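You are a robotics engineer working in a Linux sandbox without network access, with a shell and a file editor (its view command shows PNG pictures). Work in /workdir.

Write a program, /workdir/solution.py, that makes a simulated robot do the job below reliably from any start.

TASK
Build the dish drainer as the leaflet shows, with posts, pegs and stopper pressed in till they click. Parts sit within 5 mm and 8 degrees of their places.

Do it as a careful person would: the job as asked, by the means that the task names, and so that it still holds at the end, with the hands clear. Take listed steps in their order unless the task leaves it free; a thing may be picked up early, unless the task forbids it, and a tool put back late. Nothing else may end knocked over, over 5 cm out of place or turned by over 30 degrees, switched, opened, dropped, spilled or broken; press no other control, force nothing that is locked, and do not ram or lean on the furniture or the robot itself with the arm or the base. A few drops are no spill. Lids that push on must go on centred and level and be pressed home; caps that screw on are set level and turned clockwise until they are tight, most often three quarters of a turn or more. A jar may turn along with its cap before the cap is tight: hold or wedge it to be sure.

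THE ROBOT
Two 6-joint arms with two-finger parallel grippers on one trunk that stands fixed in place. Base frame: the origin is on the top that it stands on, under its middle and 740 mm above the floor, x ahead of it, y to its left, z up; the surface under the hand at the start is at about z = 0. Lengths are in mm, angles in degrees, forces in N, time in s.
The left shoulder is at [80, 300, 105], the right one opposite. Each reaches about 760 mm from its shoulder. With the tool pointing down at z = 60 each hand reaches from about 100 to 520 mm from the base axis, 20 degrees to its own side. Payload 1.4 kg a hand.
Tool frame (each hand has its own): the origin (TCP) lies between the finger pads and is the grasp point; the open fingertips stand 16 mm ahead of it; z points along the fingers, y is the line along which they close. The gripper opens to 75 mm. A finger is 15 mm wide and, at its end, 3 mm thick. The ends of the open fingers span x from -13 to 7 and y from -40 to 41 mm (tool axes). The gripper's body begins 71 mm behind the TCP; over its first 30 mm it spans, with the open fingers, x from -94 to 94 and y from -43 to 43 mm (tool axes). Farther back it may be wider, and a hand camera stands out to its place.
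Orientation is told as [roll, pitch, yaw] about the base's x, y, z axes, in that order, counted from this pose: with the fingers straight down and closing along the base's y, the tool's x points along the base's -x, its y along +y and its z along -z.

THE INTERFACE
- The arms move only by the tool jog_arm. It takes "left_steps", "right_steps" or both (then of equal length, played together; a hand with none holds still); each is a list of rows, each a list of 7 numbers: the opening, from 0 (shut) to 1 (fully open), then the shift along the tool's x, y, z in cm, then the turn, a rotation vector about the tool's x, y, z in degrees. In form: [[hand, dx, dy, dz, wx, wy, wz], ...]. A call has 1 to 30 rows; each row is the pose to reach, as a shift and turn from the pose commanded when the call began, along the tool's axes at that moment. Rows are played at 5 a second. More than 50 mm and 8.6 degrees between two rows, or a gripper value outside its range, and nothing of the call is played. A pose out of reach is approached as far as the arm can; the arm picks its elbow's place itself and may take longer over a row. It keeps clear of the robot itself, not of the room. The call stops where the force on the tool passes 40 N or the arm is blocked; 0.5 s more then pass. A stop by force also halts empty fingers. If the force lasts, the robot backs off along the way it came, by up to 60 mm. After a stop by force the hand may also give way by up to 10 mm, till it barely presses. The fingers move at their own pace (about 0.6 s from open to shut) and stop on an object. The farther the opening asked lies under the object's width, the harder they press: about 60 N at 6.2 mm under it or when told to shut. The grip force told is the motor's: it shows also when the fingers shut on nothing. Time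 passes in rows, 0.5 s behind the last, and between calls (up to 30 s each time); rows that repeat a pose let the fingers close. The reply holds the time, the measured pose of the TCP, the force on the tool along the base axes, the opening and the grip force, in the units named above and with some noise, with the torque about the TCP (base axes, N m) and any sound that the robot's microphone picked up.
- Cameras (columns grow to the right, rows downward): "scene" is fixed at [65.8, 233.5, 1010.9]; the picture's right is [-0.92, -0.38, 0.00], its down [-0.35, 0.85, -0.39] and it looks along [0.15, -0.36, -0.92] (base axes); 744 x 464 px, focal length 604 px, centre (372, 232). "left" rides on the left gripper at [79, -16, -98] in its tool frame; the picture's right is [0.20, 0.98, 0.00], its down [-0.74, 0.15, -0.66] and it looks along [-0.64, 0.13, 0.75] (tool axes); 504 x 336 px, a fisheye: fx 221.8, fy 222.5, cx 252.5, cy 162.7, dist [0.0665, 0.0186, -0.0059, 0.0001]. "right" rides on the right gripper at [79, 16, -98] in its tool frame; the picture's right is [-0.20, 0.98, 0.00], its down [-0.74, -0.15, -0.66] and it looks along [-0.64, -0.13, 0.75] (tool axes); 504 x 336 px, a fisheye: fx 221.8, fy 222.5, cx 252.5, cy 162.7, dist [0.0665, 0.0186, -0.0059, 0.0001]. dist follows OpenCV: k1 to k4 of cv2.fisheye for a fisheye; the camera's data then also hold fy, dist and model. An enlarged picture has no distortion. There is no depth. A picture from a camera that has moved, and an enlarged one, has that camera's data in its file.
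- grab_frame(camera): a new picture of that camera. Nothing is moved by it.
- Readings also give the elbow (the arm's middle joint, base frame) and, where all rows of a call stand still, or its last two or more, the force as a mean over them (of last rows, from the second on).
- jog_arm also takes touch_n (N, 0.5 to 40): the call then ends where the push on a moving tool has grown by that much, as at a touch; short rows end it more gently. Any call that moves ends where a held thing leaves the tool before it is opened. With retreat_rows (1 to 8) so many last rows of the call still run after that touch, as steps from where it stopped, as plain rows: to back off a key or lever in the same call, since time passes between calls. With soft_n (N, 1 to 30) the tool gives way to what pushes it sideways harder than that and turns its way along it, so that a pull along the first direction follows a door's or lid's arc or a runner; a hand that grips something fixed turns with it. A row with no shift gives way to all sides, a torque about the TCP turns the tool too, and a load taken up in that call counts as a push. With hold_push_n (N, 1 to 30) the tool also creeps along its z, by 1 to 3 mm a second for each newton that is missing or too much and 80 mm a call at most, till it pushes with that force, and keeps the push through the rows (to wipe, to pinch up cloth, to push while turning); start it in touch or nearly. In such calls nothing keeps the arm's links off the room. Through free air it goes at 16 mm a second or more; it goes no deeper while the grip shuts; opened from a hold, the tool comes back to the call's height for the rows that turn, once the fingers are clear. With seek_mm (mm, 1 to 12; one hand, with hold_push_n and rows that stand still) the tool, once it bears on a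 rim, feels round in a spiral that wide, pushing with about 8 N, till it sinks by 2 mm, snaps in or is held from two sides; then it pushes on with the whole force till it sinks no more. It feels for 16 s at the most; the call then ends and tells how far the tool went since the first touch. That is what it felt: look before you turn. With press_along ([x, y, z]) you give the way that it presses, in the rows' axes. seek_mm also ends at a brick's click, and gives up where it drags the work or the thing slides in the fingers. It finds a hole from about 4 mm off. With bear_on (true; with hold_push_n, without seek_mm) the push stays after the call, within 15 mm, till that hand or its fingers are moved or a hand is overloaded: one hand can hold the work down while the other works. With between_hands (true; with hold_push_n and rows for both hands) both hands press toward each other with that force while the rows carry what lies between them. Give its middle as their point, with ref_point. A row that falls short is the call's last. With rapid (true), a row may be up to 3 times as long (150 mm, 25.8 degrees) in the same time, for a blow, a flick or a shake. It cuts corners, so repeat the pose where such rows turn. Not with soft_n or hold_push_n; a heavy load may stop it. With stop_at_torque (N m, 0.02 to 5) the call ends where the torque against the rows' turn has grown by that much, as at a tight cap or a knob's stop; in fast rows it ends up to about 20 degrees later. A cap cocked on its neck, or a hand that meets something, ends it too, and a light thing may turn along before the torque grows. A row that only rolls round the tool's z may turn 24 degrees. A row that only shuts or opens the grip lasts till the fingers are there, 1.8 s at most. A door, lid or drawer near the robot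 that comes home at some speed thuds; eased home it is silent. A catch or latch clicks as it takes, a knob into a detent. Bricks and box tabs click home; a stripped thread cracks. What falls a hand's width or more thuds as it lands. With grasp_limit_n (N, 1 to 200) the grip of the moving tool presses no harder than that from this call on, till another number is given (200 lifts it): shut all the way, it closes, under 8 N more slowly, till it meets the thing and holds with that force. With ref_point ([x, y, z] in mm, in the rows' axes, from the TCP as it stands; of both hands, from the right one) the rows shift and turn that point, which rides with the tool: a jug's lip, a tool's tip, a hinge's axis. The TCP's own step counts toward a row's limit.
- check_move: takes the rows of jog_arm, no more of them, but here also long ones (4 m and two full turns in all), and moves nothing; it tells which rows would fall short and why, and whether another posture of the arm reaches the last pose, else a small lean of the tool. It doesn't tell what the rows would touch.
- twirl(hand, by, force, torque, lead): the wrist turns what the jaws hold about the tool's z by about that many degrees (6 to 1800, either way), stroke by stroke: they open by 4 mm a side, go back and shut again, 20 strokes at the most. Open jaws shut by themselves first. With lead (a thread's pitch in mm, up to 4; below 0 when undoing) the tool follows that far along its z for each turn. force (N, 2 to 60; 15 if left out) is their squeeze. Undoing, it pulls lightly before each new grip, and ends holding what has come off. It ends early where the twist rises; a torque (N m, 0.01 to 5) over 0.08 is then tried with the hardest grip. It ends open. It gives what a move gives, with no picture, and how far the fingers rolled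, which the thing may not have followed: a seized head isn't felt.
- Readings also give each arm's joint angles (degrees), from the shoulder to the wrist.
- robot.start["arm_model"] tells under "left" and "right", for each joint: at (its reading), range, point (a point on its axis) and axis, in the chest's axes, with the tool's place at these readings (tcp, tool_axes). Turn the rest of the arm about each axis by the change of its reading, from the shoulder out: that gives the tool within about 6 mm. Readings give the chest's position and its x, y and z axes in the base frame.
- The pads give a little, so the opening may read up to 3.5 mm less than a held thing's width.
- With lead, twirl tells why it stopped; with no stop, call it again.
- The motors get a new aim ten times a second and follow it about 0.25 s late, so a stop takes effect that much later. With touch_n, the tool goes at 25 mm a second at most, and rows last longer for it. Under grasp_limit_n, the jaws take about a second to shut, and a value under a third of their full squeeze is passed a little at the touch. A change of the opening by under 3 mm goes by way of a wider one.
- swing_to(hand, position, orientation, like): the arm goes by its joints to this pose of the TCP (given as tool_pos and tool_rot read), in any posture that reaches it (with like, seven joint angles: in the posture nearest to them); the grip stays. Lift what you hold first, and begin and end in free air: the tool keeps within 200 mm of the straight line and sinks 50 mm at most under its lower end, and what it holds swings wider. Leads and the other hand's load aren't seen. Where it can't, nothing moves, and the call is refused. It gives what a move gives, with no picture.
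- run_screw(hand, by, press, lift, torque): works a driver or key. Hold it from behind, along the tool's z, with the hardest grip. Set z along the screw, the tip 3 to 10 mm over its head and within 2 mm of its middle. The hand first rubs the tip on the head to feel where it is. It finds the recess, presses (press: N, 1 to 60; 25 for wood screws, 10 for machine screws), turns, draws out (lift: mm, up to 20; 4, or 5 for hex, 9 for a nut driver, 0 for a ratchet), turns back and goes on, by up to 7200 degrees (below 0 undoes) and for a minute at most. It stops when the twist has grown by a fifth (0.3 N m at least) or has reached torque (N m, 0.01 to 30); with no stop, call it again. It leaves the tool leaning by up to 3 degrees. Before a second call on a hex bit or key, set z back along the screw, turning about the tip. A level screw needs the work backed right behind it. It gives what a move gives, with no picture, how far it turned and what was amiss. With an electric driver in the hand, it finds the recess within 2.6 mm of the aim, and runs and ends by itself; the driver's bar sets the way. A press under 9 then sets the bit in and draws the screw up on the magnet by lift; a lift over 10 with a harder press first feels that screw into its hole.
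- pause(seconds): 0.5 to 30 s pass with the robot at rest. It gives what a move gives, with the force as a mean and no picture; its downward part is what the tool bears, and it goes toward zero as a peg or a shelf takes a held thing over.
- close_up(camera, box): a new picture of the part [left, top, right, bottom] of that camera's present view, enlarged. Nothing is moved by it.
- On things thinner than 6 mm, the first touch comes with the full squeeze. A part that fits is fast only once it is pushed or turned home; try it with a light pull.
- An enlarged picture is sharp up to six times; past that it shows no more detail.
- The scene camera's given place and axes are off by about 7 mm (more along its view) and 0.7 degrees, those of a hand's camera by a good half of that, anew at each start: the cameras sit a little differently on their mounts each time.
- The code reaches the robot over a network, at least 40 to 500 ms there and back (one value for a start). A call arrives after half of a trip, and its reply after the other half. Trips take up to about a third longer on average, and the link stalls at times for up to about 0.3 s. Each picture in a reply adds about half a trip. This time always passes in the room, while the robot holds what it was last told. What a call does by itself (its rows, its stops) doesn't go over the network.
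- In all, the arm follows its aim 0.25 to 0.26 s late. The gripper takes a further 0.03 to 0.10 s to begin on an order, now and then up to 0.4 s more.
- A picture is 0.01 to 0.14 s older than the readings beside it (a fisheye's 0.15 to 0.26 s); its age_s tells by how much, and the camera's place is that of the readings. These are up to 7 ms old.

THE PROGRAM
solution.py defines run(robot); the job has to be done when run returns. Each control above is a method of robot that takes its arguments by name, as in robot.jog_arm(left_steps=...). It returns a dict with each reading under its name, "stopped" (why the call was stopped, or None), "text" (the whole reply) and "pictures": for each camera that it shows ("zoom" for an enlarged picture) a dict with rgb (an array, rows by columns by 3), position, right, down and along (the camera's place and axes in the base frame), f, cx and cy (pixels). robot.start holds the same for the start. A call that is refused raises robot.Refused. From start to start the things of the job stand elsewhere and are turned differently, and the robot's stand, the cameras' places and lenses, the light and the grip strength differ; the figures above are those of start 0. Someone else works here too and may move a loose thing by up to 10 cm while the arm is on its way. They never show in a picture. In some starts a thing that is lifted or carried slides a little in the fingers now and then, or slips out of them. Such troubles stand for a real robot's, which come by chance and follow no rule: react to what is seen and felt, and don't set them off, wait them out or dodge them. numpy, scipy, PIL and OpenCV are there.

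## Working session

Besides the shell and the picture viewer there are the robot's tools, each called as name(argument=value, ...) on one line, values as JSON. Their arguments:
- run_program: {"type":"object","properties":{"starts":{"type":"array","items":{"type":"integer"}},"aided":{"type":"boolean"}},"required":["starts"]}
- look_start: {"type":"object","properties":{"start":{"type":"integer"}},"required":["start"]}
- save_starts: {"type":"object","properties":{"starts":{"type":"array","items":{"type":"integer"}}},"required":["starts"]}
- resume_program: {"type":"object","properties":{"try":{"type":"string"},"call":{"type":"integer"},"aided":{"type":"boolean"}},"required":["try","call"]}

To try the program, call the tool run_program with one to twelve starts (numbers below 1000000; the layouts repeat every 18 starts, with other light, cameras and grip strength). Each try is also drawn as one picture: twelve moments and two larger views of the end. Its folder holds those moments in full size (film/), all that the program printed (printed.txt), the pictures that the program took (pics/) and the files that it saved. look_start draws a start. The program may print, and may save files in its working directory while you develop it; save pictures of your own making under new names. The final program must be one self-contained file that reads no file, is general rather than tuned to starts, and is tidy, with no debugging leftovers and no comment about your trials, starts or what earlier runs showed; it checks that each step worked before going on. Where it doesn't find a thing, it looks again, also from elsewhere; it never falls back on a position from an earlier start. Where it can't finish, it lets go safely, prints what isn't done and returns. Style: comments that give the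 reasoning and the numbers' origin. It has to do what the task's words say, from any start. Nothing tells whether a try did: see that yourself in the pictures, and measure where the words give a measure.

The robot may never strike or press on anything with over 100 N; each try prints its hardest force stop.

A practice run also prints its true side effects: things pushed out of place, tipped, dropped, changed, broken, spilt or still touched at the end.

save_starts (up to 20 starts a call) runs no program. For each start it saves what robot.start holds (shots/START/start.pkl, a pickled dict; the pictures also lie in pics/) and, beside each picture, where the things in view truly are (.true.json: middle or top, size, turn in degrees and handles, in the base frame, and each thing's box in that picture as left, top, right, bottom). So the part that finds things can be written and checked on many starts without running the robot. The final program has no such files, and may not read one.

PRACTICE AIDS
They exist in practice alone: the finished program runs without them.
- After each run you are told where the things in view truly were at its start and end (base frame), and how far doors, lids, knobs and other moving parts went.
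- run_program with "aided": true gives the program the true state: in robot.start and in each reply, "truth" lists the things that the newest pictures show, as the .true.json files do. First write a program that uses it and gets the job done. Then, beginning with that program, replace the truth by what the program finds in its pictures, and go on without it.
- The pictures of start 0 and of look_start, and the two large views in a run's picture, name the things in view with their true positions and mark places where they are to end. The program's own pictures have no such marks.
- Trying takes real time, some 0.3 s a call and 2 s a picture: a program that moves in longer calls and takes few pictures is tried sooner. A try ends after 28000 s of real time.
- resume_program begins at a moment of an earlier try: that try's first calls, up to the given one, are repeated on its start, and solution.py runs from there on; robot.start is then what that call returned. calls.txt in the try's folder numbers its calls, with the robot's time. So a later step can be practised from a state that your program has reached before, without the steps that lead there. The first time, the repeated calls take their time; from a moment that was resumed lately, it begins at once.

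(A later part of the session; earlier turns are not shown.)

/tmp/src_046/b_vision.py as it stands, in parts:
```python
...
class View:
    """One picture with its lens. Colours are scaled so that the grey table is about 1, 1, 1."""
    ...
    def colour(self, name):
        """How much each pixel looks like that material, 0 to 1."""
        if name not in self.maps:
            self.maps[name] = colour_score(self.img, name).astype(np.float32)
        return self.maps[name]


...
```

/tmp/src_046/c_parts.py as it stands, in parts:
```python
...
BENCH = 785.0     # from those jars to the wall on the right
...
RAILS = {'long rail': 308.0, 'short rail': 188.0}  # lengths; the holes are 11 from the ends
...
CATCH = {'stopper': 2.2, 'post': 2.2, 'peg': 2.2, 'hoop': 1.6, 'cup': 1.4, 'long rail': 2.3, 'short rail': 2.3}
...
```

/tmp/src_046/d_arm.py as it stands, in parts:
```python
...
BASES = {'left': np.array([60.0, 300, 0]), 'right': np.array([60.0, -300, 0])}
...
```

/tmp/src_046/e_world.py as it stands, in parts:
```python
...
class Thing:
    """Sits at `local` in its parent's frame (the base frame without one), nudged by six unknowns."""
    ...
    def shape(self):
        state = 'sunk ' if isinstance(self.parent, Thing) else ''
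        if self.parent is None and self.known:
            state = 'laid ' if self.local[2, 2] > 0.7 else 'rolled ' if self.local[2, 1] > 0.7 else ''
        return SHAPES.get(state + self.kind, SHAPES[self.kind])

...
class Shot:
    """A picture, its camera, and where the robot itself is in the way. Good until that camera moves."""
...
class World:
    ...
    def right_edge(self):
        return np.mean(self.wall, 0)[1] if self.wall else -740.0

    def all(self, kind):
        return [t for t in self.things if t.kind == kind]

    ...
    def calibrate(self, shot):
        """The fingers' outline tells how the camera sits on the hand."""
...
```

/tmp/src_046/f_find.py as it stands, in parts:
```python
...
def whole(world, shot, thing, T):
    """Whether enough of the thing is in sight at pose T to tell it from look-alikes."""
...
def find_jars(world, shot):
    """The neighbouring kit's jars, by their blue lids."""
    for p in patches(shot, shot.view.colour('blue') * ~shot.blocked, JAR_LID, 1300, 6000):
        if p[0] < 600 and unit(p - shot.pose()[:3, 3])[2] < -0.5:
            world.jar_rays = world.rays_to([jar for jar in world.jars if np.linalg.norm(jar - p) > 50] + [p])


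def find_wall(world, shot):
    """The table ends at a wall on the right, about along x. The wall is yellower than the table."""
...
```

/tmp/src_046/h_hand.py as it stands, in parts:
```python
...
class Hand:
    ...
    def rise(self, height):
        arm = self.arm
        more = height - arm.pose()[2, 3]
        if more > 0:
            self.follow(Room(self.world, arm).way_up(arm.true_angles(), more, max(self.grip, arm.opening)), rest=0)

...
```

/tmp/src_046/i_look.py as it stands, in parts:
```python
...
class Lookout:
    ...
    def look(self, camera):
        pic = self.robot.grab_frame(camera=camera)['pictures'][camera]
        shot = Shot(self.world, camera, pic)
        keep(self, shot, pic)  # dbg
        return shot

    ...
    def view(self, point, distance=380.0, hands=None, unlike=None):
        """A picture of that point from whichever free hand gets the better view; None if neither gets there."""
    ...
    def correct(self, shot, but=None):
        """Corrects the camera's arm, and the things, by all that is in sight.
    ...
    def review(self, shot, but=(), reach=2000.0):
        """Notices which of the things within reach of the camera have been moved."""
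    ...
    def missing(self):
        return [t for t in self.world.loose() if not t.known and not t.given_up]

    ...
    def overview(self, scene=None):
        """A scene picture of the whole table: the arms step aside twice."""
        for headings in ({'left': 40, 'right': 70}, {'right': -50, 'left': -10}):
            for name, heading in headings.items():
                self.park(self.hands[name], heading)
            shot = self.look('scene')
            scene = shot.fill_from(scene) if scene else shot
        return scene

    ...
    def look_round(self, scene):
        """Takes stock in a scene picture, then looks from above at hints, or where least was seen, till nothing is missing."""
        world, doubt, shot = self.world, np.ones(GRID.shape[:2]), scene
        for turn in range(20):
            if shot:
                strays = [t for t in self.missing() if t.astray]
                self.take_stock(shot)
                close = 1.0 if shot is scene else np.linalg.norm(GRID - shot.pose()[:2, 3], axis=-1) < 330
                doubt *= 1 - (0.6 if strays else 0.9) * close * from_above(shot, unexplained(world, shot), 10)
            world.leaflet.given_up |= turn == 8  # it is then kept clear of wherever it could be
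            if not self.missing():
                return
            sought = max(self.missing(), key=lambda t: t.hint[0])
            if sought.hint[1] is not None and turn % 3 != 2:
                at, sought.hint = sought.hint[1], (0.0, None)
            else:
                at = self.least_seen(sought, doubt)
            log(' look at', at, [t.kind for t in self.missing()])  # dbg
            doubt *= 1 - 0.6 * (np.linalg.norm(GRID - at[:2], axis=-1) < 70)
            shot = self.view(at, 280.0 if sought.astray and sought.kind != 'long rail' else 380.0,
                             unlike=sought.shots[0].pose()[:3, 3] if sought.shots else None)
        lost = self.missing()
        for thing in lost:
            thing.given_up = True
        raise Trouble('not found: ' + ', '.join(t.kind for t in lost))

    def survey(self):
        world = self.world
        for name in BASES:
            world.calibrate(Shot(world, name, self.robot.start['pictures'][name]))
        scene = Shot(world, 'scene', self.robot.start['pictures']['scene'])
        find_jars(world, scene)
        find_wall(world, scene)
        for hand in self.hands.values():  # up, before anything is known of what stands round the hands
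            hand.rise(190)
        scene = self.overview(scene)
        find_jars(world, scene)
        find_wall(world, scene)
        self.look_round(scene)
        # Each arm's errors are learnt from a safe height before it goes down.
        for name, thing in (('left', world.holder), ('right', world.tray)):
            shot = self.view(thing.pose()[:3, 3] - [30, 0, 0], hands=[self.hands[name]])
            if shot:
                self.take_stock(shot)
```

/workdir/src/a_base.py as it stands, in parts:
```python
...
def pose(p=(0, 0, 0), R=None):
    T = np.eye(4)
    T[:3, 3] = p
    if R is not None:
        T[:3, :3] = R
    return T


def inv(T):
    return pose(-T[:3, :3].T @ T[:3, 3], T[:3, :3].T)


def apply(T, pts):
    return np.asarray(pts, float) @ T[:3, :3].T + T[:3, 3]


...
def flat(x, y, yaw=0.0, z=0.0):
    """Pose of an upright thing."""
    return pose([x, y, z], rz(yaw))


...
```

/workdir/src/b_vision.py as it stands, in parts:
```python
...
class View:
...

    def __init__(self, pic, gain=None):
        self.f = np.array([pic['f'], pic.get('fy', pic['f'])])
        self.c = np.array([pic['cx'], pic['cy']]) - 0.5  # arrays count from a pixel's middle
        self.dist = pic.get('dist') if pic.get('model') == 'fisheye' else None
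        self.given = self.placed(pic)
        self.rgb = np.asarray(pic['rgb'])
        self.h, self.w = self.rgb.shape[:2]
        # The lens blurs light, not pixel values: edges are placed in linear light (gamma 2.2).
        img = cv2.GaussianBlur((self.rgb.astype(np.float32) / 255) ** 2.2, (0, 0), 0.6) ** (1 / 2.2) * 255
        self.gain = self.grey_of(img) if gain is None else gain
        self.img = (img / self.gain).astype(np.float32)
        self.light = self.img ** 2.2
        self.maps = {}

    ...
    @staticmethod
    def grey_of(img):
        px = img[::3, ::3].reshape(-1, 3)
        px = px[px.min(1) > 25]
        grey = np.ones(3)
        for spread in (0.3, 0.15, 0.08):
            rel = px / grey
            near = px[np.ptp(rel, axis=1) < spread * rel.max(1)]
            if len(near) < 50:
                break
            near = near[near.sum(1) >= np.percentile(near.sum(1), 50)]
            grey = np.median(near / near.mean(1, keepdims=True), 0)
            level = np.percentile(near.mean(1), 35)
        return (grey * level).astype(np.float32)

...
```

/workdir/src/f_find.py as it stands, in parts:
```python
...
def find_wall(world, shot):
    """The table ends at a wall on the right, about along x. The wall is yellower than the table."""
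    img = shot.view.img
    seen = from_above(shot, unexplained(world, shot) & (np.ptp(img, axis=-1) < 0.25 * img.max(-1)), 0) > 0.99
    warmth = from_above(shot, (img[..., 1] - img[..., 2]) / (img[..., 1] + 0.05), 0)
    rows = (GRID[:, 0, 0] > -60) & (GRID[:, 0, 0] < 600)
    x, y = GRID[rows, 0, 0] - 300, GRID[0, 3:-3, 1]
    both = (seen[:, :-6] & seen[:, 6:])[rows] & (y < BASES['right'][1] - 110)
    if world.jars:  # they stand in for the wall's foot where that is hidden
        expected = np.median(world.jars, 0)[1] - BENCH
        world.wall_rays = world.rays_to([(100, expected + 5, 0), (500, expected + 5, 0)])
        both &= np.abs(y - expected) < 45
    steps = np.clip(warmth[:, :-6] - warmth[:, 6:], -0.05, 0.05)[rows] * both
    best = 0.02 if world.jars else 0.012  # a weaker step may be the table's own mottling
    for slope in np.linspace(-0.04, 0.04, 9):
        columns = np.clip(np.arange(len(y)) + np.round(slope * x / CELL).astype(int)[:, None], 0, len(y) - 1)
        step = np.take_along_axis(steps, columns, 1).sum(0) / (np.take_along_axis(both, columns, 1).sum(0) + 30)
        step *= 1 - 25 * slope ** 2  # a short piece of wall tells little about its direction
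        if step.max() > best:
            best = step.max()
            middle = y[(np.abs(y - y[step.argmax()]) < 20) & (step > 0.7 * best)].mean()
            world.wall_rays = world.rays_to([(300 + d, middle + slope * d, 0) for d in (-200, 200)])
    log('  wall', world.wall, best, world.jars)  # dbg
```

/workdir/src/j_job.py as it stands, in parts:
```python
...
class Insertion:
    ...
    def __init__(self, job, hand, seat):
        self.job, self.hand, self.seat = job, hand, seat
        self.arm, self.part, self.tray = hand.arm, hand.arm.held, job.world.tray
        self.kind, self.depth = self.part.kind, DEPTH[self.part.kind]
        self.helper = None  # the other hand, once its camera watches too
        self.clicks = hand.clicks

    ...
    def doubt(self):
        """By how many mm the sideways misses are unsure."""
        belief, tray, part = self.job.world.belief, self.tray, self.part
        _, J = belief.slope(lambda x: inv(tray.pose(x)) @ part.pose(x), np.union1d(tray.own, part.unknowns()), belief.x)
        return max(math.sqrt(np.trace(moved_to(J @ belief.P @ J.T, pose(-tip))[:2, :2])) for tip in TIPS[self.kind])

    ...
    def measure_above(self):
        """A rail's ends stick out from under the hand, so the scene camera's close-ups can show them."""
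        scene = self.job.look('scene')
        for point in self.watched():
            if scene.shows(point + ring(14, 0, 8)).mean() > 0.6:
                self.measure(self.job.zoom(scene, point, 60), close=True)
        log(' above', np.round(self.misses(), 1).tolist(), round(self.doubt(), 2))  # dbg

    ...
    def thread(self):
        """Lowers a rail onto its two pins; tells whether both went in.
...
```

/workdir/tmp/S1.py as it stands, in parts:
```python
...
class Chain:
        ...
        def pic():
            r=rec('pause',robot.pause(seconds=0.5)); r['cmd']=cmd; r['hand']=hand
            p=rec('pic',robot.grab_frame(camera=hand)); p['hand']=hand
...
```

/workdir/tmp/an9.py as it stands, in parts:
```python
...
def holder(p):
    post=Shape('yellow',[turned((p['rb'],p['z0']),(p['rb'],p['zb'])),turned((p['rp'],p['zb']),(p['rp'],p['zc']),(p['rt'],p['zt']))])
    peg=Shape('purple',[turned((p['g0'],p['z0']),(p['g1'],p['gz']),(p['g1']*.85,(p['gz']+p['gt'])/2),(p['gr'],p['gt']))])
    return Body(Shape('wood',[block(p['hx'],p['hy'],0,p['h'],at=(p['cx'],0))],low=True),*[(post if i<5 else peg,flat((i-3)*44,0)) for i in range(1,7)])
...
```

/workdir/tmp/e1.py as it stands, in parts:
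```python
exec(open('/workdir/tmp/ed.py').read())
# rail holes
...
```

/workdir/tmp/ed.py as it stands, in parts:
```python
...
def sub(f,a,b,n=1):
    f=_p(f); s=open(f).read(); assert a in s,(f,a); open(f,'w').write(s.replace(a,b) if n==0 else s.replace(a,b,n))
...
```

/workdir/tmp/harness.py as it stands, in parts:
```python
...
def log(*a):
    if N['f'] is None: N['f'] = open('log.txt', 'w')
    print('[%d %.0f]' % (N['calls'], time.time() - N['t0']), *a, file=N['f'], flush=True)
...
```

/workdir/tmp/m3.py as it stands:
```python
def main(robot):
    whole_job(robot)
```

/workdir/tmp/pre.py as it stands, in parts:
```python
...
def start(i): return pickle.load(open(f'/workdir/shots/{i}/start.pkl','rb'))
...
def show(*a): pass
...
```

View /workdir/tmp/a.png

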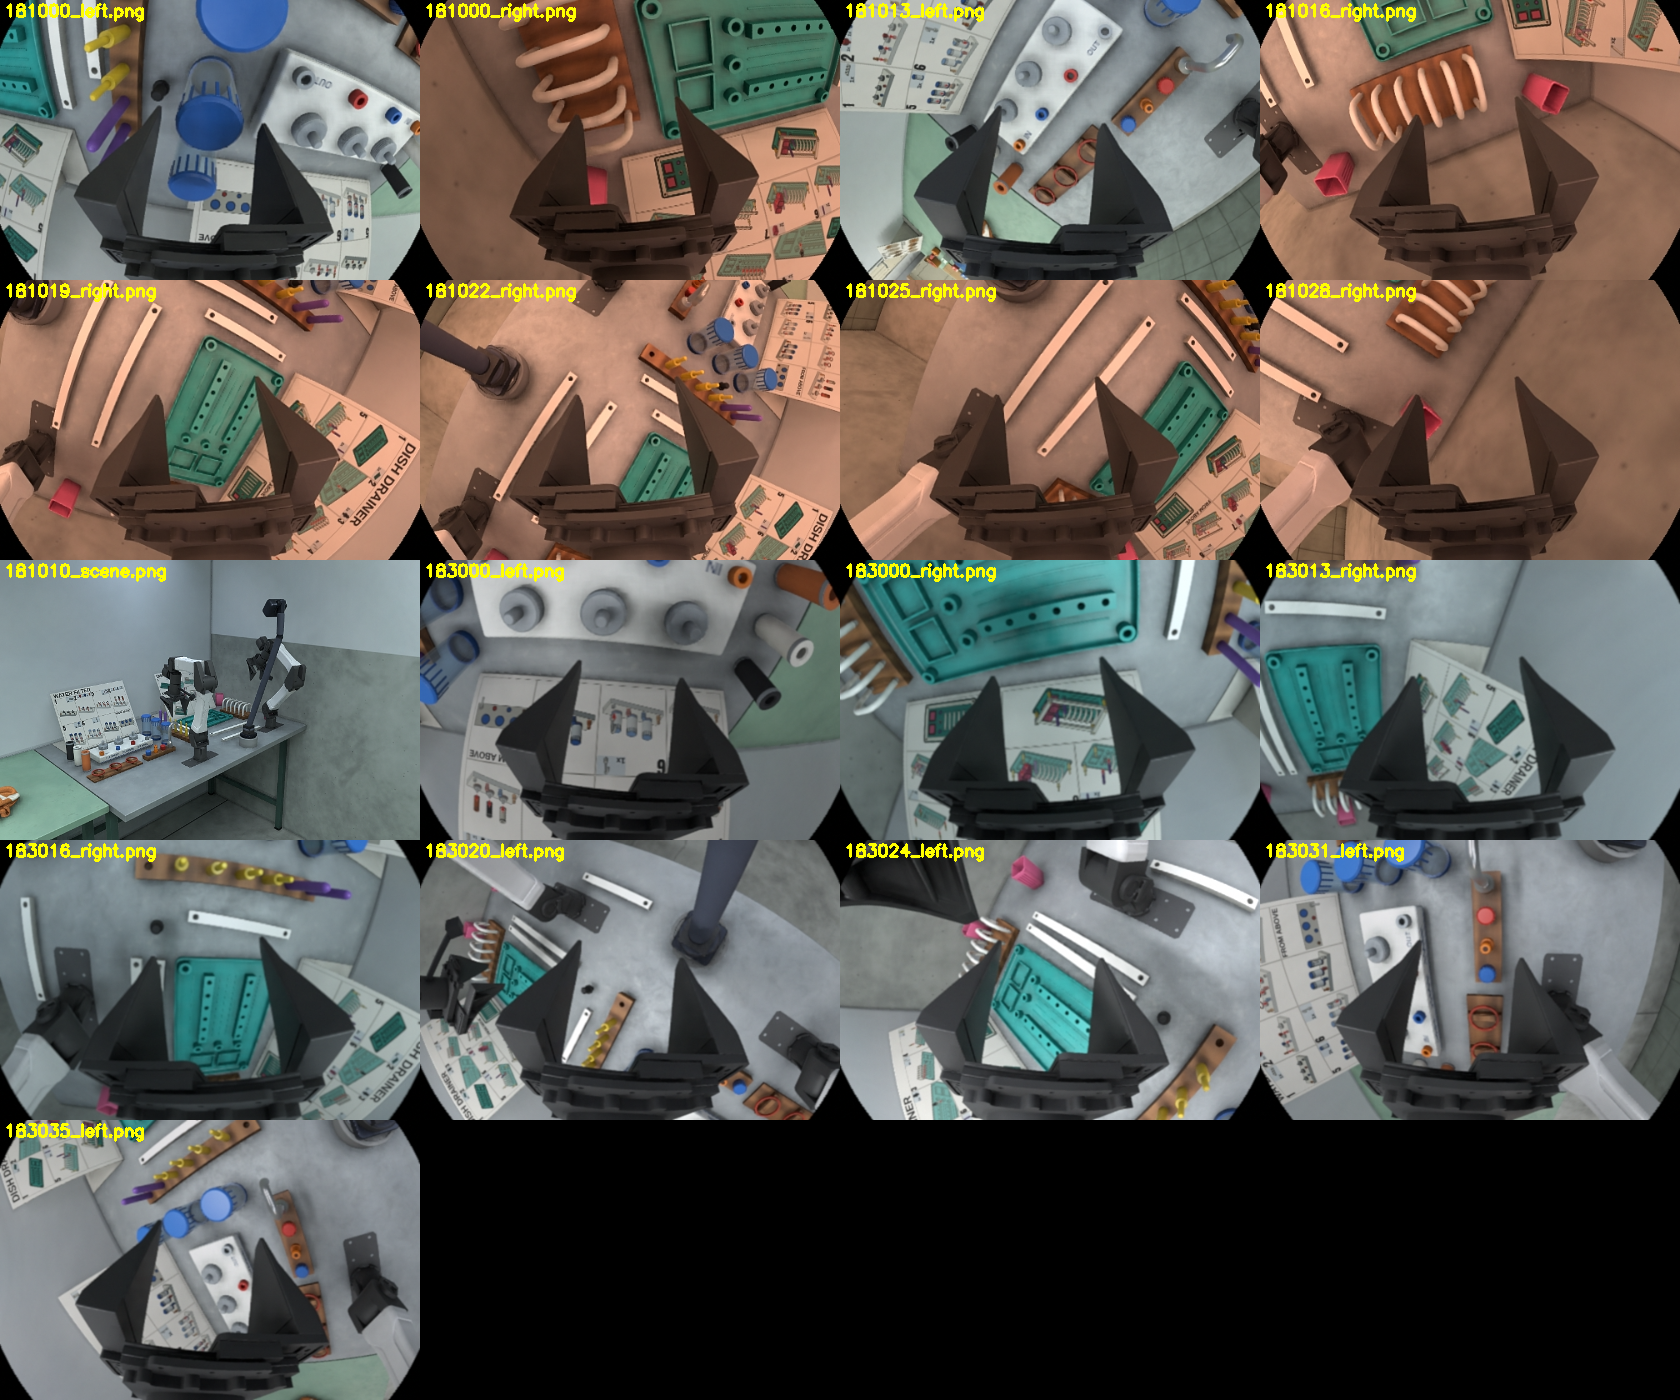

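```bash
cd /workdir && sed -n '30,80p;362,402p' src/j_job.py | grep -v '# dbg$'; sed -n '196,235p;262,302p' src/e_world.py; grep -n "overview\|look_round" src/*.py; sed -n '/def colour/,/^$/p' src/b_vision.py; export OMP_NUM_THREADS=1; python3 - <<'E'
import glob,re,numpy as np,cv2
out=[];flat=[]
for f in sorted(glob.glob('runs/0[34]*/log.txt')):
    L=[l for l in open(f) if '  wall ' in l]
    if len(L)<2: continue
    l=L[1]; a=re.findall(r'array\(\[([^\]]*)\]',l)
    A=[np.array([float(x) for x in s.split(',')]) for s in a]
    w=[p for p in A if abs(p[2])<1]; j=[p for p in A if p[2]>50]
    if not j: flat.append(f[5:17]); continue
    out.append((int(f.split('start')[1].split('/')[0])%18,round(np.median(j,0)[1]-np.mean(w,0)[1]),len(j),round(np.mean(w,0)[1])))
print(flat); 
for k in range(18): print(k,[o[1] for o in out if o[0]==k],[o[3] for o in out if o[0]==k][:3])
for f in sorted(glob.glob('runs/047_start*/pics/000_[lrs]*.png')):
    im=cv2.imread(f)[...,::-1].astype(float); h,w=im.shape[:2]
    g=im[int(.88*h):,int(.35*w):int(.65*w)].reshape(-1,3); px=im[::3,::3].reshape(-1,3); px=px[px.min(1)>25]
    print(f[14:17],f[-9:-4],np.round(g.mean(0)/g.mean(),2),round(g.mean()),np.round(np.median(px/px.mean(1,keepdims=True),0),2))
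E
```

```text
        """By how many mm the sideways misses are unsure."""
        belief, tray, part = self.job.world.belief, self.tray, self.part
        _, J = belief.slope(lambda x: inv(tray.pose(x)) @ part.pose(x), np.union1d(tray.own, part.unknowns()), belief.x)
        return max(math.sqrt(np.trace(moved_to(J @ belief.P @ J.T, pose(-tip))[:2, :2])) for tip in TIPS[self.kind])

    def watched(self):
        """The points for a second camera: a part's foot, or a rail's ends, the one far from its own camera first."""
        tips = apply(self.part.pose(), TIPS[self.kind])
        if self.kind not in RAILS:
            return [tips.mean(0)]
        return sorted(tips, key=lambda tip: -np.linalg.norm(tip - self.arm.camera.pose()[:3, 3]))

    def hover(self):
        hand = self.hand
        hand.grasp = hand.grasp.moved(inv(self.part.relative()))
        costs, turns = rate_putting(self.job.world, self.arm, self.part, self.seat, [hand.grasp], ease=3.0)
        if not np.isfinite(costs[0]):
            raise Trouble('no room to set in the ' + self.kind)
        self.seat = self.seat @ turns[0]
        self.job.draw_near(hand, lambda: self.at(self.depth + HOVER), self.tray)

    def measure(self, shot, load=True, close=False):
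        """Measures the tray and, with `load`, the held part."""
        job, tray, part = self.job, self.tray, self.part
        pins = [post for post in job.world.all('post') if post.home and self.kind in RAILS]
        own = shot.arm is self.arm
        fit = job.observe(shot, tray, None if close else STRAYED, pins, 0.4 if own else 0.5)
        if own and fit.denies():
            tray.lose()
            raise Trouble('the tray has been moved')
        if load and own:
            job.observe(shot, part, in_hand(SLID, part), least=0.4)
        elif load and not job.observe(shot, part, least=0.55).shows(0.55) and self.kind not in RAILS:
            job.observe(shot, part, in_hand(SLID, part), least=0.7)  # its own camera sees it edge-on and may have erred

    def measure_above(self):
        """A rail's ends stick out from under the hand, so the scene camera's close-ups can show them."""
        scene = self.job.look('scene')
        for point in self.watched():
            if scene.shows(point + ring(14, 0, 8)).mean() > 0.6:
                self.measure(self.job.zoom(scene, point, 60), close=True)

    def measure_aside(self):
        """One camera is unsure along its line of sight; the other hand's looks across that line."""
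        job, other, point = self.job, self.job.other(self.hand), self.watched()[0]
        if self.helper:
            shot = job.look(other.name)
        else:
            part.lose()
        hand.line(arm.pose() @ pose((0, 0, -back)), rest=0)
        return True

    def unload(self):
        if self.loaded() and not (self.set_down(standing=True) or self.set_down(standing=False)):
            raise Trouble('no room to put down the ' + self.loaded().arm.held.kind)

    def mount(self, kind, seat):
        """Gets a part of that kind into that seat, and starts over from what it sees whenever a step fails."""
        tried, troubles, failures = [], [], 0  # failures counts those with the part in the hand
        for attempt in range(7):
            try:
                if attempt:
                    for hand in self.hands.values():
                        hand.withdraw()
                if failures >= 2:
                    self.unload()
                shot = self.look('scene')
                self.review(shot)
                if self.missing():
                    for hand in self.hands.values():
                        hand.rise(190)
                    self.look_round(self.overview())
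                if self.loaded() and self.loaded().arm.held.kind != kind:
                    self.unload()
                    continue
                if self.world.done(seat) or not self.world.tray.known:
                    return
                if not self.loaded():
                    self.take(self.choose(kind, seat, tried))
                self.regrasp(seat, tried)
                Insertion(self, self.loaded(), seat).run()
                self.setbacks = 0
                return
            except Trouble as why:
                print('%s: %s' % (kind, why))
                failures = failures + 1 if self.loaded() else 0
                troubles.append(str(why))
                              + [carried(frames[k], b) for k, b in LINK_BALLS.items()], -2)


class Shot:
    """A picture, its camera, and where the robot itself is in the way. Good until that camera moves."""

    def __init__(self, world, name, pic, whole=None):
        self.name, self.pic, self.view = name, pic, View(pic, whole and whole.view.gain)
        self.arm = world.arms.get(name)
        self.camera = self.arm.camera if self.arm else world.scene
        self.aim = inv(whole.view.given) @ self.view.given if whole else np.eye(4)
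        mask = np.zeros((self.view.h, self.view.w), np.uint8)
        back = inv(self.pose())
        for arm in world.arms.values():
            hand, limbs = arm.balls(arm.true_angles(), arm.opening)
            if arm is self.arm:
                fingers = Shape('black', finger_pieces(arm.opening) + [block(48, 75, -100, -62, at=(-42, 0))])
                for _, _, uv in silhouettes(self.view, fingers, back @ arm.pose()):
                    cv2.fillPoly(mask, [uv], 1, shift=4)
                    cv2.polylines(mask, [uv], True, 1, int(self.view.f[0] / 60), shift=4)
            balls = carried(back, limbs[:6] if arm is self.arm else np.vstack([hand, limbs]))
            balls = balls[balls[:, 2] > balls[:, 3]]
            far = balls[:, 2] if self.view.dist is None else np.linalg.norm(balls[:, :3], axis=1)
            radii = self.view.f[0] * (balls[:, 3] + 4) / far
            for uv, r in zip(np.clip(self.view.project(balls[:, :3]), -4000, 4000), radii):
                cv2.circle(mask, (int(uv[0]), int(uv[1])), int(r + 1), 1, -1)
        self.blocked = mask > 0

    def fill_from(self, earlier):
        """Fills in what the arms hide now from an earlier picture of the same fixed camera."""
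        now, then = (np.minimum(cv2.distanceTransform((~s.blocked).astype(np.uint8), cv2.DIST_L2, 3), 30)
                     for s in (self, earlier))
        both = (now >= 30) & (then >= 30)
        old = earlier.view.rgb * self.view.rgb[both].mean(0) / earlier.view.rgb[both].mean(0)
        share = cv2.blur((then > now).astype(np.float32), (5, 5))[..., None]
        rgb = np.clip(share * old + (1 - share) * self.view.rgb, 0, 255).astype(np.uint8)
        self.view, self.blocked = View({**self.pic, 'rgb': rgb}), self.blocked & earlier.blocked
        return self

    def frozen(self):
       'hoop': 6, 'post': 4, 'peg': 2}


class World:
    def __init__(self, start):
        self.belief = Belief()
        self.arms = {name: Arm(self.belief, name, start) for name in BASES}
        self.scene = Thing(self.belief, 'camera', None, View.placed(start['pictures']['scene']), spread((6, 6, 9), 0.7))
        self.things = [Thing(self.belief, kind) for kind, count in KIT.items() for _ in range(count)]
        self.tray, self.leaflet, self.holder, self.rack = self.things[:4]
        for part, place in zip(self.all('post') + self.all('peg'), HOLDER_PLACES[1:]):
            part.put(self.holder, place, IN_HOLE[part.kind])
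        for part, place in zip(self.all('hoop'), RACK_PLACES):
            part.put(self.rack, place, IN_HOLE[part.kind])
        # The jars and the wall are kept as rays of the scene camera, so that they follow its corrections.
        self.jar_rays, self.wall_rays = [], []

    def rays_to(self, points):
        return list(apply(inv(self.scene.pose()), np.reshape(points, (-1, 3))))

    def on_rays(self, rays, z):
        C = self.scene.pose()
        return [C[:3, 3] + d * (z - C[2, 3]) / d[2] for d in np.reshape(rays, (-1, 3)) @ C[:3, :3].T]

    @property
    def jars(self):
        return self.on_rays(self.jar_rays, JAR_LID)

    @property
    def wall(self):
        """Two points on the foot of the wall that bounds the table on the right, if it was seen."""
        return self.on_rays(self.wall_rays, 0.0)

    def standing(self, but=()):
        """The kind, shape and pose of all that is known to stand about, the jars included."""
        return ([(t.kind, t.shape, t.pose()) for t in self.known() if t not in but]
                + [('jar', SHAPES['jar'], flat(x, y)) for x, y, _ in self.jars])

    def right_edge(self):
        return np.mean(self.wall, 0)[1] if self.wall else -740.0

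src/i_look.py:172:    def overview(self, scene=None):
src/i_look.py:192:    def look_round(self, scene):
src/i_look.py:227:        scene = self.overview(scene)
src/i_look.py:230:        self.look_round(scene)
src/j_job.py:386:                    self.look_round(self.overview())
    def colour(self, name):
        """How much each pixel looks like that material, 0 to 1."""
        if name not in self.maps:
            self.maps[name] = colour_score(self.img, name).astype(np.float32)
        return self.maps[name]

def colour_score(c, name):
    r, g, b = c[..., 0], c[..., 1], c[..., 2]
    top = np.maximum(np.maximum(r, g), b) + 0.05
    low = np.minimum(np.minimum(r, g), b)
    if name == 'teal':
        return soft((np.minimum(g, b) - r) / top, 0.12, 0.25) * soft((b - g) / top, 0.2, 0.1)
    if name == 'yellow':
        return soft((np.minimum(r, g) - b) / top, 0.25, 0.42) * soft((r - g) / top, 0.3, 0.2)
    if name == 'purple':
        return soft((b - g) / top, 0.18, 0.35) * soft((r - g) / top, 0.03, 0.12) * soft((b - r) / top, 0.0, 0.1)
    if name == 'pink':
        return soft((r - g) / top, 0.15, 0.32) * soft((b - g) / top, 0.0, 0.07) * soft((r - b) / top, 0.0, 0.1)
    if name == 'wood':
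        return (soft((r - b) / top, 0.15, 0.3) * soft((g - b) / top, 0.0, 0.07)
                * soft((r - g) / top, 0.1, 0.2) * soft((r - g) / top, 0.6, 0.5))
    if name == 'blue':
        return soft((b - r) / top, 0.35, 0.5) * soft((b - g) / top, 0.15, 0.25) * soft((g - r) / top, 0.05, 0.15)
    if name == 'paper':
        return soft(low, 0.5, 0.9) * soft((r - b) / top, 0.0, 0.05) * soft((r - b) / top, 0.3, 0.2)
    if name == 'white':
        return soft(low, 0.6, 1.1) * soft(1 - low / top, 0.35, 0.2)
    if name == 'pale':  # white in the hand's shadow
        return soft(low, 0.45, 0.8) * soft(1 - low / top, 0.35, 0.2)
    if name == 'grey':  # white in deep shadow, tinged by the tray
        return soft(low, 0.2, 0.35) * soft(1 - low / top, 0.5, 0.35)
    if name == 'dim':  # white in the darkness between the fingers
        return soft(low, 0.1, 0.2) * soft(1 - low / top, 0.6, 0.45)
    if name == 'tinged':  # a coloured part near the tray, which it mirrors
        return soft((g - r) / top, 0.38, 0.2)
    if name == 'black':
        return soft(top, 0.8, 0.55) * soft(top - low, 0.3, 0.2)
    raise ValueError(name)

['041_start154', '048_start183']
0 [784, 804, 792, 785] [-490, -501, -483]
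1 [796, 800, 790, 800, 800, 798, 797] [-519, -494, -495]
2 [796, 780, 784, 788, 789, 780] [-600, -574, -591]
3 [785, 785, 798, 790, 783] [-738, -726, -744]
4 [787, 784, 796, 787, 792, 792, 788] [-735, -720, -752]
5 [791, 784, 789, 794, 790, 791, 786] [-648, -640, -658]
6 [793, 794, 800, 780, 791] [-698, -708, -699]
7 [785, 782, 798, 784, 804] [-603, -594, -596]
8 [789, 788, 792, 789, 785, 786, 792] [-462, -450, -446]
9 [781, 781, 786, 781, 790] [-600, -591, -584]
10 [780, 783, 797, 785, 785, 796] [-424, -435, -453]
11 [789, 786, 785, 784, 784] [-699, -702, -708]
12 [790, 817, 784, 792] [-507, -510, -490]
13 [793, 805, 790, 783] [-678, -711, -696]
14 [798, 794, 794] [-465, -462, -447]
15 [790, 781, 794, 789, 795, 779] [-698, -693, -708]
16 [788, 791, 789, 789, 793] [-698, -699, -699]
17 [790, 774, 789, 788] [-652, -639, -636]
173 _left [1.01 0.99 1.01] 35 [1.   0.99 1.01]
173 right [1.   0.99 1.  ] 39 [1.01 1.   1.  ]
173 scene [0.98 1.02 1.  ] 109 [0.95 1.01 1.03]
174 _left [0.98 0.99 1.03] 35 [0.97 1.   1.03]
174 right [1.   0.98 1.01] 48 [1.01 1.   0.99]
174 scene [0.98 0.99 1.03] 148 [0.99 1.   1.03]
175 _left [1.   1.01 0.99] 43 [0.99 1.02 0.98]
175 right [1.01 1.02 0.98] 37 [1.   1.02 0.98]
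175 scene [0.99 1.04 0.97] 140 [0.96 1.03 1.01]
176 _left [1.04 1.   0.97] 50 [1.01 1.   0.99]
176 right [0.99 1.   1.01] 48 [0.99 1.01 0.99]
176 scene [1.03 1.01 0.96] 166 [1.02 1.   0.98]
177 _left [1.03 1.   0.98] 53 [1.02 1.   0.97]
177 right [1.04 0.99 0.97] 35 [1.03 1.   0.97]
177 scene [1.03 1.02 0.96] 122 [1. 1. 1.]
178 _left [1.   0.99 1.01] 40 [0.99 1.   1.  ]
178 right [1.01 0.99 1.  ] 27 [0.99 1.01 1.01]
178 scene [0.99 1.   1.01] 110 [1. 1. 1.]
179 _left [0.98 1.02 1.  ] 36 [0.97 1.02 1.01]
179 right [1.03 1.02 0.95] 45 [1.01 1.03 0.97]
179 scene [1.05 1.03 0.93] 118 [1.02 1.01 0.97]
180 _left [0.98 1.02 0.99] 45 [0.97 1.02 1.01]
180 right [1.   1.02 0.98] 34 [1.   1.03 0.97]
180 scene [1.02 1.   0.98] 137 [1.02 1.01 0.97]
181 _left [0.97 1.02 1.02] 35 [0.96 1.01 1.03]
181 right [1.36 0.92 0.72] 34 [1.29 0.95 0.76]
181 scene [0.92 1.05 1.03] 60 [0.92 1.03 1.05]
182 _left [0.99 0.98 1.03] 51 [0.98 0.99 1.03]
182 right [1.02 1.   0.98] 41 [1.02 1.01 0.98]
182 scene [0.97 1.   1.03] 150 [0.98 1.   1.02]
183 _left [0.97 1.   1.03] 31 [0.98 1.01 1.01]
183 right [0.89 1.03 1.07] 26 [0.92 1.03 1.06]
183 scene [0.97 1.02 1.  ] 78 [0.98 1.01 1.  ]
184 _left [1.03 1.01 0.96] 30 [1.02 1.01 0.96]
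184 right [1.04 1.01 0.95] 46 [1.03 1.02 0.96]
184 scene [1.02 1.02 0.96] 175 [0.99 1.01 1.  ]
```

save_starts(starts=[181,183,154])

```text
shots/181: start.pkl, pics/000_scene.true.json, pics/000_right.true.json, pics/000_left.true.json
shots/183: start.pkl, pics/000_scene.true.json, pics/000_right.true.json, pics/000_left.true.json
shots/154: start.pkl, pics/000_scene.true.json, pics/000_right.true.json, pics/000_left.true.json
```

```bash
cd /workdir && cp -r src /tmp/src_047 && cat > tmp/e47.py <<'E'
exec(open('/workdir/tmp/ed.py').read())
sub('b_vision', "def __init__(self, pic, gain=None):", "def __init__(self, pic, cast, gain=None):")
sub('b_vision', "self.gain = self.grey_of(img) if gain is None else gain", "self.cast = cast\n        self.gain = self.grey_of(img, cast) if gain is None else gain")
sub('b_vision', '''    def grey_of(img):
        px = img[::3, ::3].reshape(-1, 3)
        px = px[px.min(1) > 25]
        grey = np.ones(3)
''', '''    def lit(img):
        """A sample of the pixels that are bright enough to have a colour."""
        px = img[::3, ::3].reshape(-1, 3).astype(np.float32) + 1e-3
        bright = px.min(1) > 25
        return px[bright] if bright.sum() > 50 else px

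    @staticmethod
    def cast_of(pic):
        """A camera's colour cast. Most of its first picture is grey: table, walls, leaflet and robot."""
        px = View.lit(np.asarray(pic['rgb']))
        return np.median(px / px.mean(1, keepdims=True), 0)

    @staticmethod
    def grey_of(img, cast):
        px = View.lit(img)
        grey, level = cast, np.percentile(px.mean(1), 65)
''')
sub('e_world', "View(pic, whole and whole.view.gain)", "View(pic, world.casts[name], whole and whole.view.gain)")
sub('e_world', "View({**self.pic, 'rgb': rgb})", "View({**self.pic, 'rgb': rgb}, self.view.cast)")
sub('e_world', "        self.things = [Thing(self.belief, kind) for kind", '''        self.casts = {name: View.cast_of(start['pictures'][name]) for name in ('scene', *BASES)}
        # A scene camera that looks flat across the table misplaces things by several cm. The hands' cameras then do all.
        self.overhead = self.scene.pose()[2, 2] < -0.6
        self.things = [Thing(self.belief, kind) for kind''')
sub('e_world', '''    def rays_to(self, points):
        return list(apply(inv(self.scene.pose()), np.reshape(points, (-1, 3))))

    def on_rays(self, rays, z):
        C = self.scene.pose()
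''', '''    def lookout(self):
        return self.scene.pose() if self.overhead else pose((0, 0, 1000))

    def rays_to(self, points):
        return list(apply(inv(self.lookout()), np.reshape(points, (-1, 3))))

    def on_rays(self, rays, z):
        C = self.lookout()
''')
sub('e_world', '''on the right, if it was seen."""
        return self.on_rays(self.wall_rays, 0.0)
''', '''on the right, if it or the jars were seen."""
        return self.on_rays(self.wall_rays, 0.0) or self.wall_by_jars()

    def wall_by_jars(self):
        return [np.array([x, np.median(self.jars, 0)[1] - BENCH + 5, 0.0]) for x in (100, 500) if self.jars]
''')
sub('f_find', '''        expected = np.median(world.jars, 0)[1] - BENCH
        world.wall_rays = world.rays_to([(100, expected + 5, 0), (500, expected + 5, 0)])
        both &= np.abs(y - expected) < 45
''', '''        world.wall_rays = world.rays_to(world.wall_by_jars())
        both &= np.abs(y - (world.right_edge() - 5)) < 45
''')
sub('i_look', '''        """A scene picture of the whole table: the arms step aside twice."""
''', '''        """A scene picture of the whole table, if that camera looks down on it: the arms step aside twice."""
        if not self.world.overhead:
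            return None
''')
sub('i_look', '''"""Takes stock in a scene picture, then looks from above at hints, or where least was seen, till nothing is missing."""''',
 '''"""Takes stock in a scene picture, if any, then looks at hints, or where least was seen, till nothing is missing."""''')
sub('i_look', "for turn in range(20):", "for turn in range(20 if scene else 32):")
sub('i_look', "world.leaflet.given_up |= turn == 8", "world.leaflet.given_up |= turn == (8 if scene else 14)")
sub('i_look', '''    def survey(self):
''', '''    def look_at_jars(self, places):
        """Places the neighbouring kit's three jars, which bound the work, by a hand's view of one of these places."""
        world = self.world
        for y in places:
            shot = self.view(np.array([370.0, y, 60.0]))
            if shot:
                self.correct(shot)
                earlier, world.jar_rays = world.jar_rays, []
                find_jars(world, shot)
                log('  jars', world.jars, world.wall)  # dbg
                if len(world.jars) == 3:
                    return
                world.jar_rays = earlier or world.jar_rays

    def survey(self):
''')
sub('i_look', '''        find_jars(world, scene)
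        find_wall(world, scene)
        for hand in self.hands.values():  # up, before anything is known of what stands round the hands
            hand.rise(190)
        scene = self.overview(scene)
        find_jars(world, scene)
        find_wall(world, scene)
        self.look_round(scene)
''', '''        if world.overhead:
            find_jars(world, scene)
            find_wall(world, scene)
        for hand in self.hands.values():  # up, before anything is known of what stands round the hands
            hand.rise(190)
        scene = self.overview(scene)
        if scene:
            find_jars(world, scene)
            find_wall(world, scene)
        else:  # the jars stand somewhere left of the middle
            self.look_at_jars((200, 80, 320, 140, 260))
        self.look_round(scene)
''')
s=open('/workdir/src/i_look.py').read().rstrip('\n')
s+='''
        if not scene:  # again, now that the cameras' errors are known; the jars stand about 100 mm beyond the holder
            self.look_at_jars(world.holder.pose()[1, 3] + np.array([70, 100, 40]))
'''
open('/workdir/src/i_look.py','w').write(s)
sub('j_job', '''                shot = self.look('scene')
                self.review(shot)
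''', '''                if self.world.overhead:
                    shot = self.look('scene')
                    self.review(shot)
''')
E
grep -n -A3 "shot = self.look('scene')" src/j_job.py; grep -n -B12 -A22 "self.measure_above()" src/j_job.py | grep -v "# dbg$"; grep -n "View(" src/*.py tmp/dev.py tmp/h*.py | cut -c1-160; tail -12 src/i_look.py; cat build.sh; python3 - <<'E'
import glob,re,numpy as np
for f in sorted(glob.glob('/workdir/runs/042*/log.txt'))[:12]:
    T=open(f).read(); L=[l for l in T.split('\n') if '  wall ' in l]
    A=[np.array([float(x) for x in s.split(',')]) for s in re.findall(r'array\(\[([^\]]*)\]',L[1])]
    m=re.findall(r'see \w+ holder.*\[([^\]]*)\] True',T)
    print([np.round(p[:2]).tolist() for p in A if p[2]>50], m[:1])
E
```

```text
380:                shot = self.look('scene')
381-                self.review(shot)
382-                show(self, shot)  # dbg
383-                if self.missing():
131-            if not home() and not on_rim():
132-                hand.push(force, 5)
133-        return home()
134-
135-    def thread(self):
136-        """Lowers a rail onto its two pins; tells whether both went in.
137-
138-        An end that rests on its pin makes too little force to be felt, so the cameras check.
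139-        """
140-        self.hand.sink(self.misses()[:, 2].mean() - (self.depth - 12))
141-        self.arm.set_slack([0.3, 0.3, 0.3, 1.2, 1.2, 1.0])
142-        self.measure(self.job.look(self.hand.name))
143:        self.measure_above()
144-        if self.helper:
145-            self.measure(self.job.look(self.helper.name))
146-        misses = self.misses()
148-        self.arm.set_slack(Arm.SLACK)
149-        entered = misses[:, 2].max() < self.depth - 6 and np.abs(misses[:, :2]).max() < 5
150-        if entered and misses[:, 2].min() > EARLY[self.kind] + 1:
151-            self.hand.sink(misses[:, 2].min() - EARLY[self.kind])
152-        return entered
153-
154-    def back_out(self):
155-        """Lifts the part for another try; tells whether it came free. A plug that doesn't is fast, click or no click."""
156-        self.hand.anchor()
157-        height = self.depth + HOVER - min(self.misses()[:, 2].min(), self.depth - 6)
158-        return self.job.lift(self.hand, height, doubtful=self.kind in PLUGGED and self.height() < 6)
159-
160-    def release(self):
161-        job, hand, part = self.job, self.hand, self.part
162-        back = hand.grasp.moved(inv(part.relative())).back
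163-        proven = self.kind in PLUGGED and self.clicked()
164-        hand.let_go()
165-        part.put(self.tray, self.seat, CLICKED if self.kind in PLUGGED else IN_HOLE[self.kind])
--
174-            job.verify(shot, part)
176-
177-    def run(self):
178-        hand, part = self.hand, self.part
179-        self.hover()
180-        for attempt in range(4):
181-            self.tray.loosen(NUDGED)
182-            part.loosen(in_hand(0.3 * GRIPPED, part))
183-            self.measure(self.job.look(hand.name))
185-            if self.kind in RAILS:
186:                self.measure_above()
187-            if attempt or self.doubt() > max(0.6 * CATCH[self.kind], 0.95):
188-                self.measure_aside()
189-            shift, turn = gap(hand.grasp.G, inv(part.relative()))
190-            if shift > 8 or turn > 6:  # it has slid, so the hand needs another posture
191-                self.hover()
192-                self.measure(self.job.look(hand.name), load=False)
193-            home = self.aim() and (self.thread() if self.kind in RAILS else self.press(feel=attempt > 0))
195-            if home or not self.back_out():
196-                return self.release()
197-        raise Trouble('the %s does not go in' % self.kind)
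198-
199-
200-# ---------------------------------------------------------------- the job
201-
202-class Job(Lookout):
203-    setbacks = 0  # the steps that have failed since a part last went in
204-
205-    def loaded(self):
206-        return next((hand for hand in self.hands.values() if hand.arm.held), None)
207-
208-    def verify(self, shot, part):
src/e_world.py:203:        self.name, self.pic, self.view = name, pic, View(pic, whole and whole.view.gain)
src/e_world.py:232:        self.view, self.blocked = View({**self.pic, 'rgb': rgb}), self.blocked & earlier.blocked
        find_wall(world, scene)
        for hand in self.hands.values():  # up, before anything is known of what stands round the hands
            hand.rise(190)
        scene = self.overview(scene)
        find_jars(world, scene)
        find_wall(world, scene)
        self.look_round(scene)
        # Each arm's errors are learnt from a safe height before it goes down.
        for name, thing in (('left', world.holder), ('right', world.tray)):
            shot = self.view(thing.pose()[:3, 3] - [30, 0, 0], hands=[self.hands[name]])
            if shot:
                self.take_stock(shot)
#!/bin/bash
# build.sh MAIN : development build with the harness and an experiment's main()
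cd /workdir; cat src/*.py tmp/harness.py "$1" > solution.py; python3 -m pyflakes solution.py 2>/dev/null | head; python3 -c "import ast;ast.parse(open('solution.py').read())"
[[414.0, 105.0], [500.0, 106.0]] ['373.2   -6.39  -0.03']
[[322.0, 86.0], [408.0, 86.0], [493.0, 86.0]] ['234.89 -23.05  -0.01']
[[271.0, 158.0], [357.0, 158.0], [444.0, 158.0]] ['305.99  59.58  -0.02']
[[405.0, 285.0], [319.0, 284.0], [490.0, 284.0]] ['316.03 189.88  -0.  ']
[[415.0, 210.0], [500.0, 209.0], [327.0, 215.0]] ['390.23 116.74  -0.01']
[[268.0, 48.0], [353.0, 48.0], [438.0, 49.0]] ['323.9  -54.3   -0.04']
[[289.0, 132.0], [376.0, 132.0], [462.0, 132.0]] ['396.77  35.16   0.  ']
[[500.0, 92.0]] ['305.9    7.35   0.02']
[[324.0, 200.0], [411.0, 200.0], [499.0, 199.0]] ['295.84  85.93   0.01']
[[489.0, 344.0], [406.0, 346.0]] ['461.   267.    -0.01']
[[314.0, 171.0], [400.0, 170.0], [485.0, 170.0]] ['354.38  83.56  -0.01']
[[339.0, 345.0], [426.0, 346.0], [514.0, 346.0]] ['457.76 199.82   0.  ']
```

```bash
cd /workdir && export OMP_NUM_THREADS=1 OPENBLAS_NUM_THREADS=1 && python3 - <<'E'
s=open('tmp/e47.py').read()
s=s.replace("np.array([370.0, y, 60.0])","np.array([390.0, y, 60.0])").replace("np.array([70, 100, 40])","np.array([100, 70, 130])")
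s=s[:s.index("sub('j_job'")]
s+='''
sub('j_job', """                shot = self.look('scene')
                self.review(shot)
                show(self, shot)  # dbg
""", """                if self.world.overhead:
                    shot = self.look('scene')
                    self.review(shot)
                    show(self, shot)  # dbg
""")
sub('j_job', """        self.measure_above()
        if self.helper:
""", """        if self.job.world.overhead:
            self.measure_above()
        if self.helper:
""")
sub('j_job', """            if self.kind in RAILS:
                self.measure_above()
            if attempt or self.doubt() > max(0.6 * CATCH[self.kind], 0.95):
""", """            rail, overhead = self.kind in RAILS, self.job.world.overhead
            if rail and overhead:
                self.measure_above()
            if attempt or (rail and not overhead) or self.doubt() > max(0.6 * CATCH[self.kind], 0.95):
""")
sub('j_job', "(self.thread() if self.kind in RAILS else self.press", "(self.thread() if rail else self.press")
'''
open('tmp/e47.py','w').write(s)
E
python3 tmp/e47.py && ./build.sh tmp/m3.py && cat > tmp/t47.py <<'E'
exec(open('/workdir/tmp/pre.py').read())
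ims=[]
for i in (181,183,154):
    st=start(i); w=World(st)
    for n in ('left','right','scene'):
        s=Shot(w,n,st['pictures'][n]); print(i,n,w.overhead,np.round(w.casts[n],2),np.round(s.view.gain), w.wall, w.right_edge())
        if n!='scene':
            w.calibrate(s); find_jars(w,s); print(w.jars)
    if i==181:
        for f in sorted(glob.glob('/workdir/runs/047_start181/pics/*right.png'))[-4:]:
            pic=dict(st['pictures']['right']); pic['rgb']=cv2.imread(f)[...,::-1].copy()
            v=View(pic,w.casts['right']); ims.append(np.clip(v.img*130,0,255).astype(np.uint8)[...,::-1]); print(v.gain)
cv2.imwrite('/workdir/tmp/a.png',np.vstack([np.hstack(ims[:2]),np.hstack(ims[2:])]))
# the same gains as before on ordinary pictures?
def old(img):
    px = img[::3, ::3].reshape(-1, 3); px = px[px.min(1) > 25]; grey = np.ones(3)
    for spread in (0.3, 0.15, 0.08):
        rel = px / grey; near = px[np.ptp(rel, axis=1) < spread * rel.max(1)]
        if len(near) < 50: break
        near = near[near.sum(1) >= np.percentile(near.sum(1), 50)]
        grey = np.median(near / near.mean(1, keepdims=True), 0); level = np.percentile(near.mean(1), 35)
    return grey*level
d=[]
for r in sorted(glob.glob('/workdir/runs/047_start1*')):
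    if r.endswith('181'): continue
    for n in ('left','right','scene'):
        fs=sorted(glob.glob(r+'/pics/*_%s.png'%n)); c=View.cast_of({'rgb':cv2.imread(fs[0])[...,::-1]})
        for f in fs[::6]:
            im=cv2.imread(f)[...,::-1].astype(np.float32); d.append(np.abs(View.grey_of(im,c)/old(im)-1).max())
print(len(d),np.percentile(d,[50,90,99,100]))
E
python3 tmp/t47.py
```

```text
181 left False [0.96 1.01 1.03] [155. 162. 161.] [] -740.0
[array([329.78, 298.7 , 105.  ]), array([401.99, 294.99, 105.  ]), array([487.03, 293.79, 105.  ])]
181 right False [1.29 0.95 0.76] [126.  92.  74.] [array([ 100.  , -485.01,    0.  ]), array([ 500.  , -485.01,    0.  ])] -485.01041420824413
[array([329.78, 298.7 , 105.  ]), array([401.99, 294.99, 105.  ]), array([487.03, 293.79, 105.  ])]
181 scene False [0.92 1.03 1.05] [134. 150. 156.] [array([ 100.  , -485.01,    0.  ]), array([ 500.  , -485.01,    0.  ])] -485.01041420824413
[186.21 138.94 115.87]
[193.41 144.08 119.8 ]
[173.85 129.58 108.02]
[138.54 102.88  83.76]
183 left False [0.98 1.01 1.01] [135. 137. 137.] [] -740.0
[]
183 right False [0.92 1.03 1.06] [138. 153. 158.] [] -740.0
[]
183 scene False [0.98 1.01 1.  ] [139. 144. 145.] [] -740.0
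154 left False [1.03 1.02 0.95] [151. 147. 136.] [] -740.0
[array([322.12, 347.74, 105.  ])]
154 right False [1.04 1.02 0.94] [126. 124. 113.] [array([ 100.  , -432.26,    0.  ]), array([ 500.  , -432.26,    0.  ])] -432.2643536164605
[array([322.12, 347.74, 105.  ])]
154 scene False [1.03 1.02 0.95] [155. 156. 147.] [array([ 100.  , -432.26,    0.  ]), array([ 500.  , -432.26,    0.  ])] -432.2643536164605
244 [0.   0.   0.01 0.02]
```

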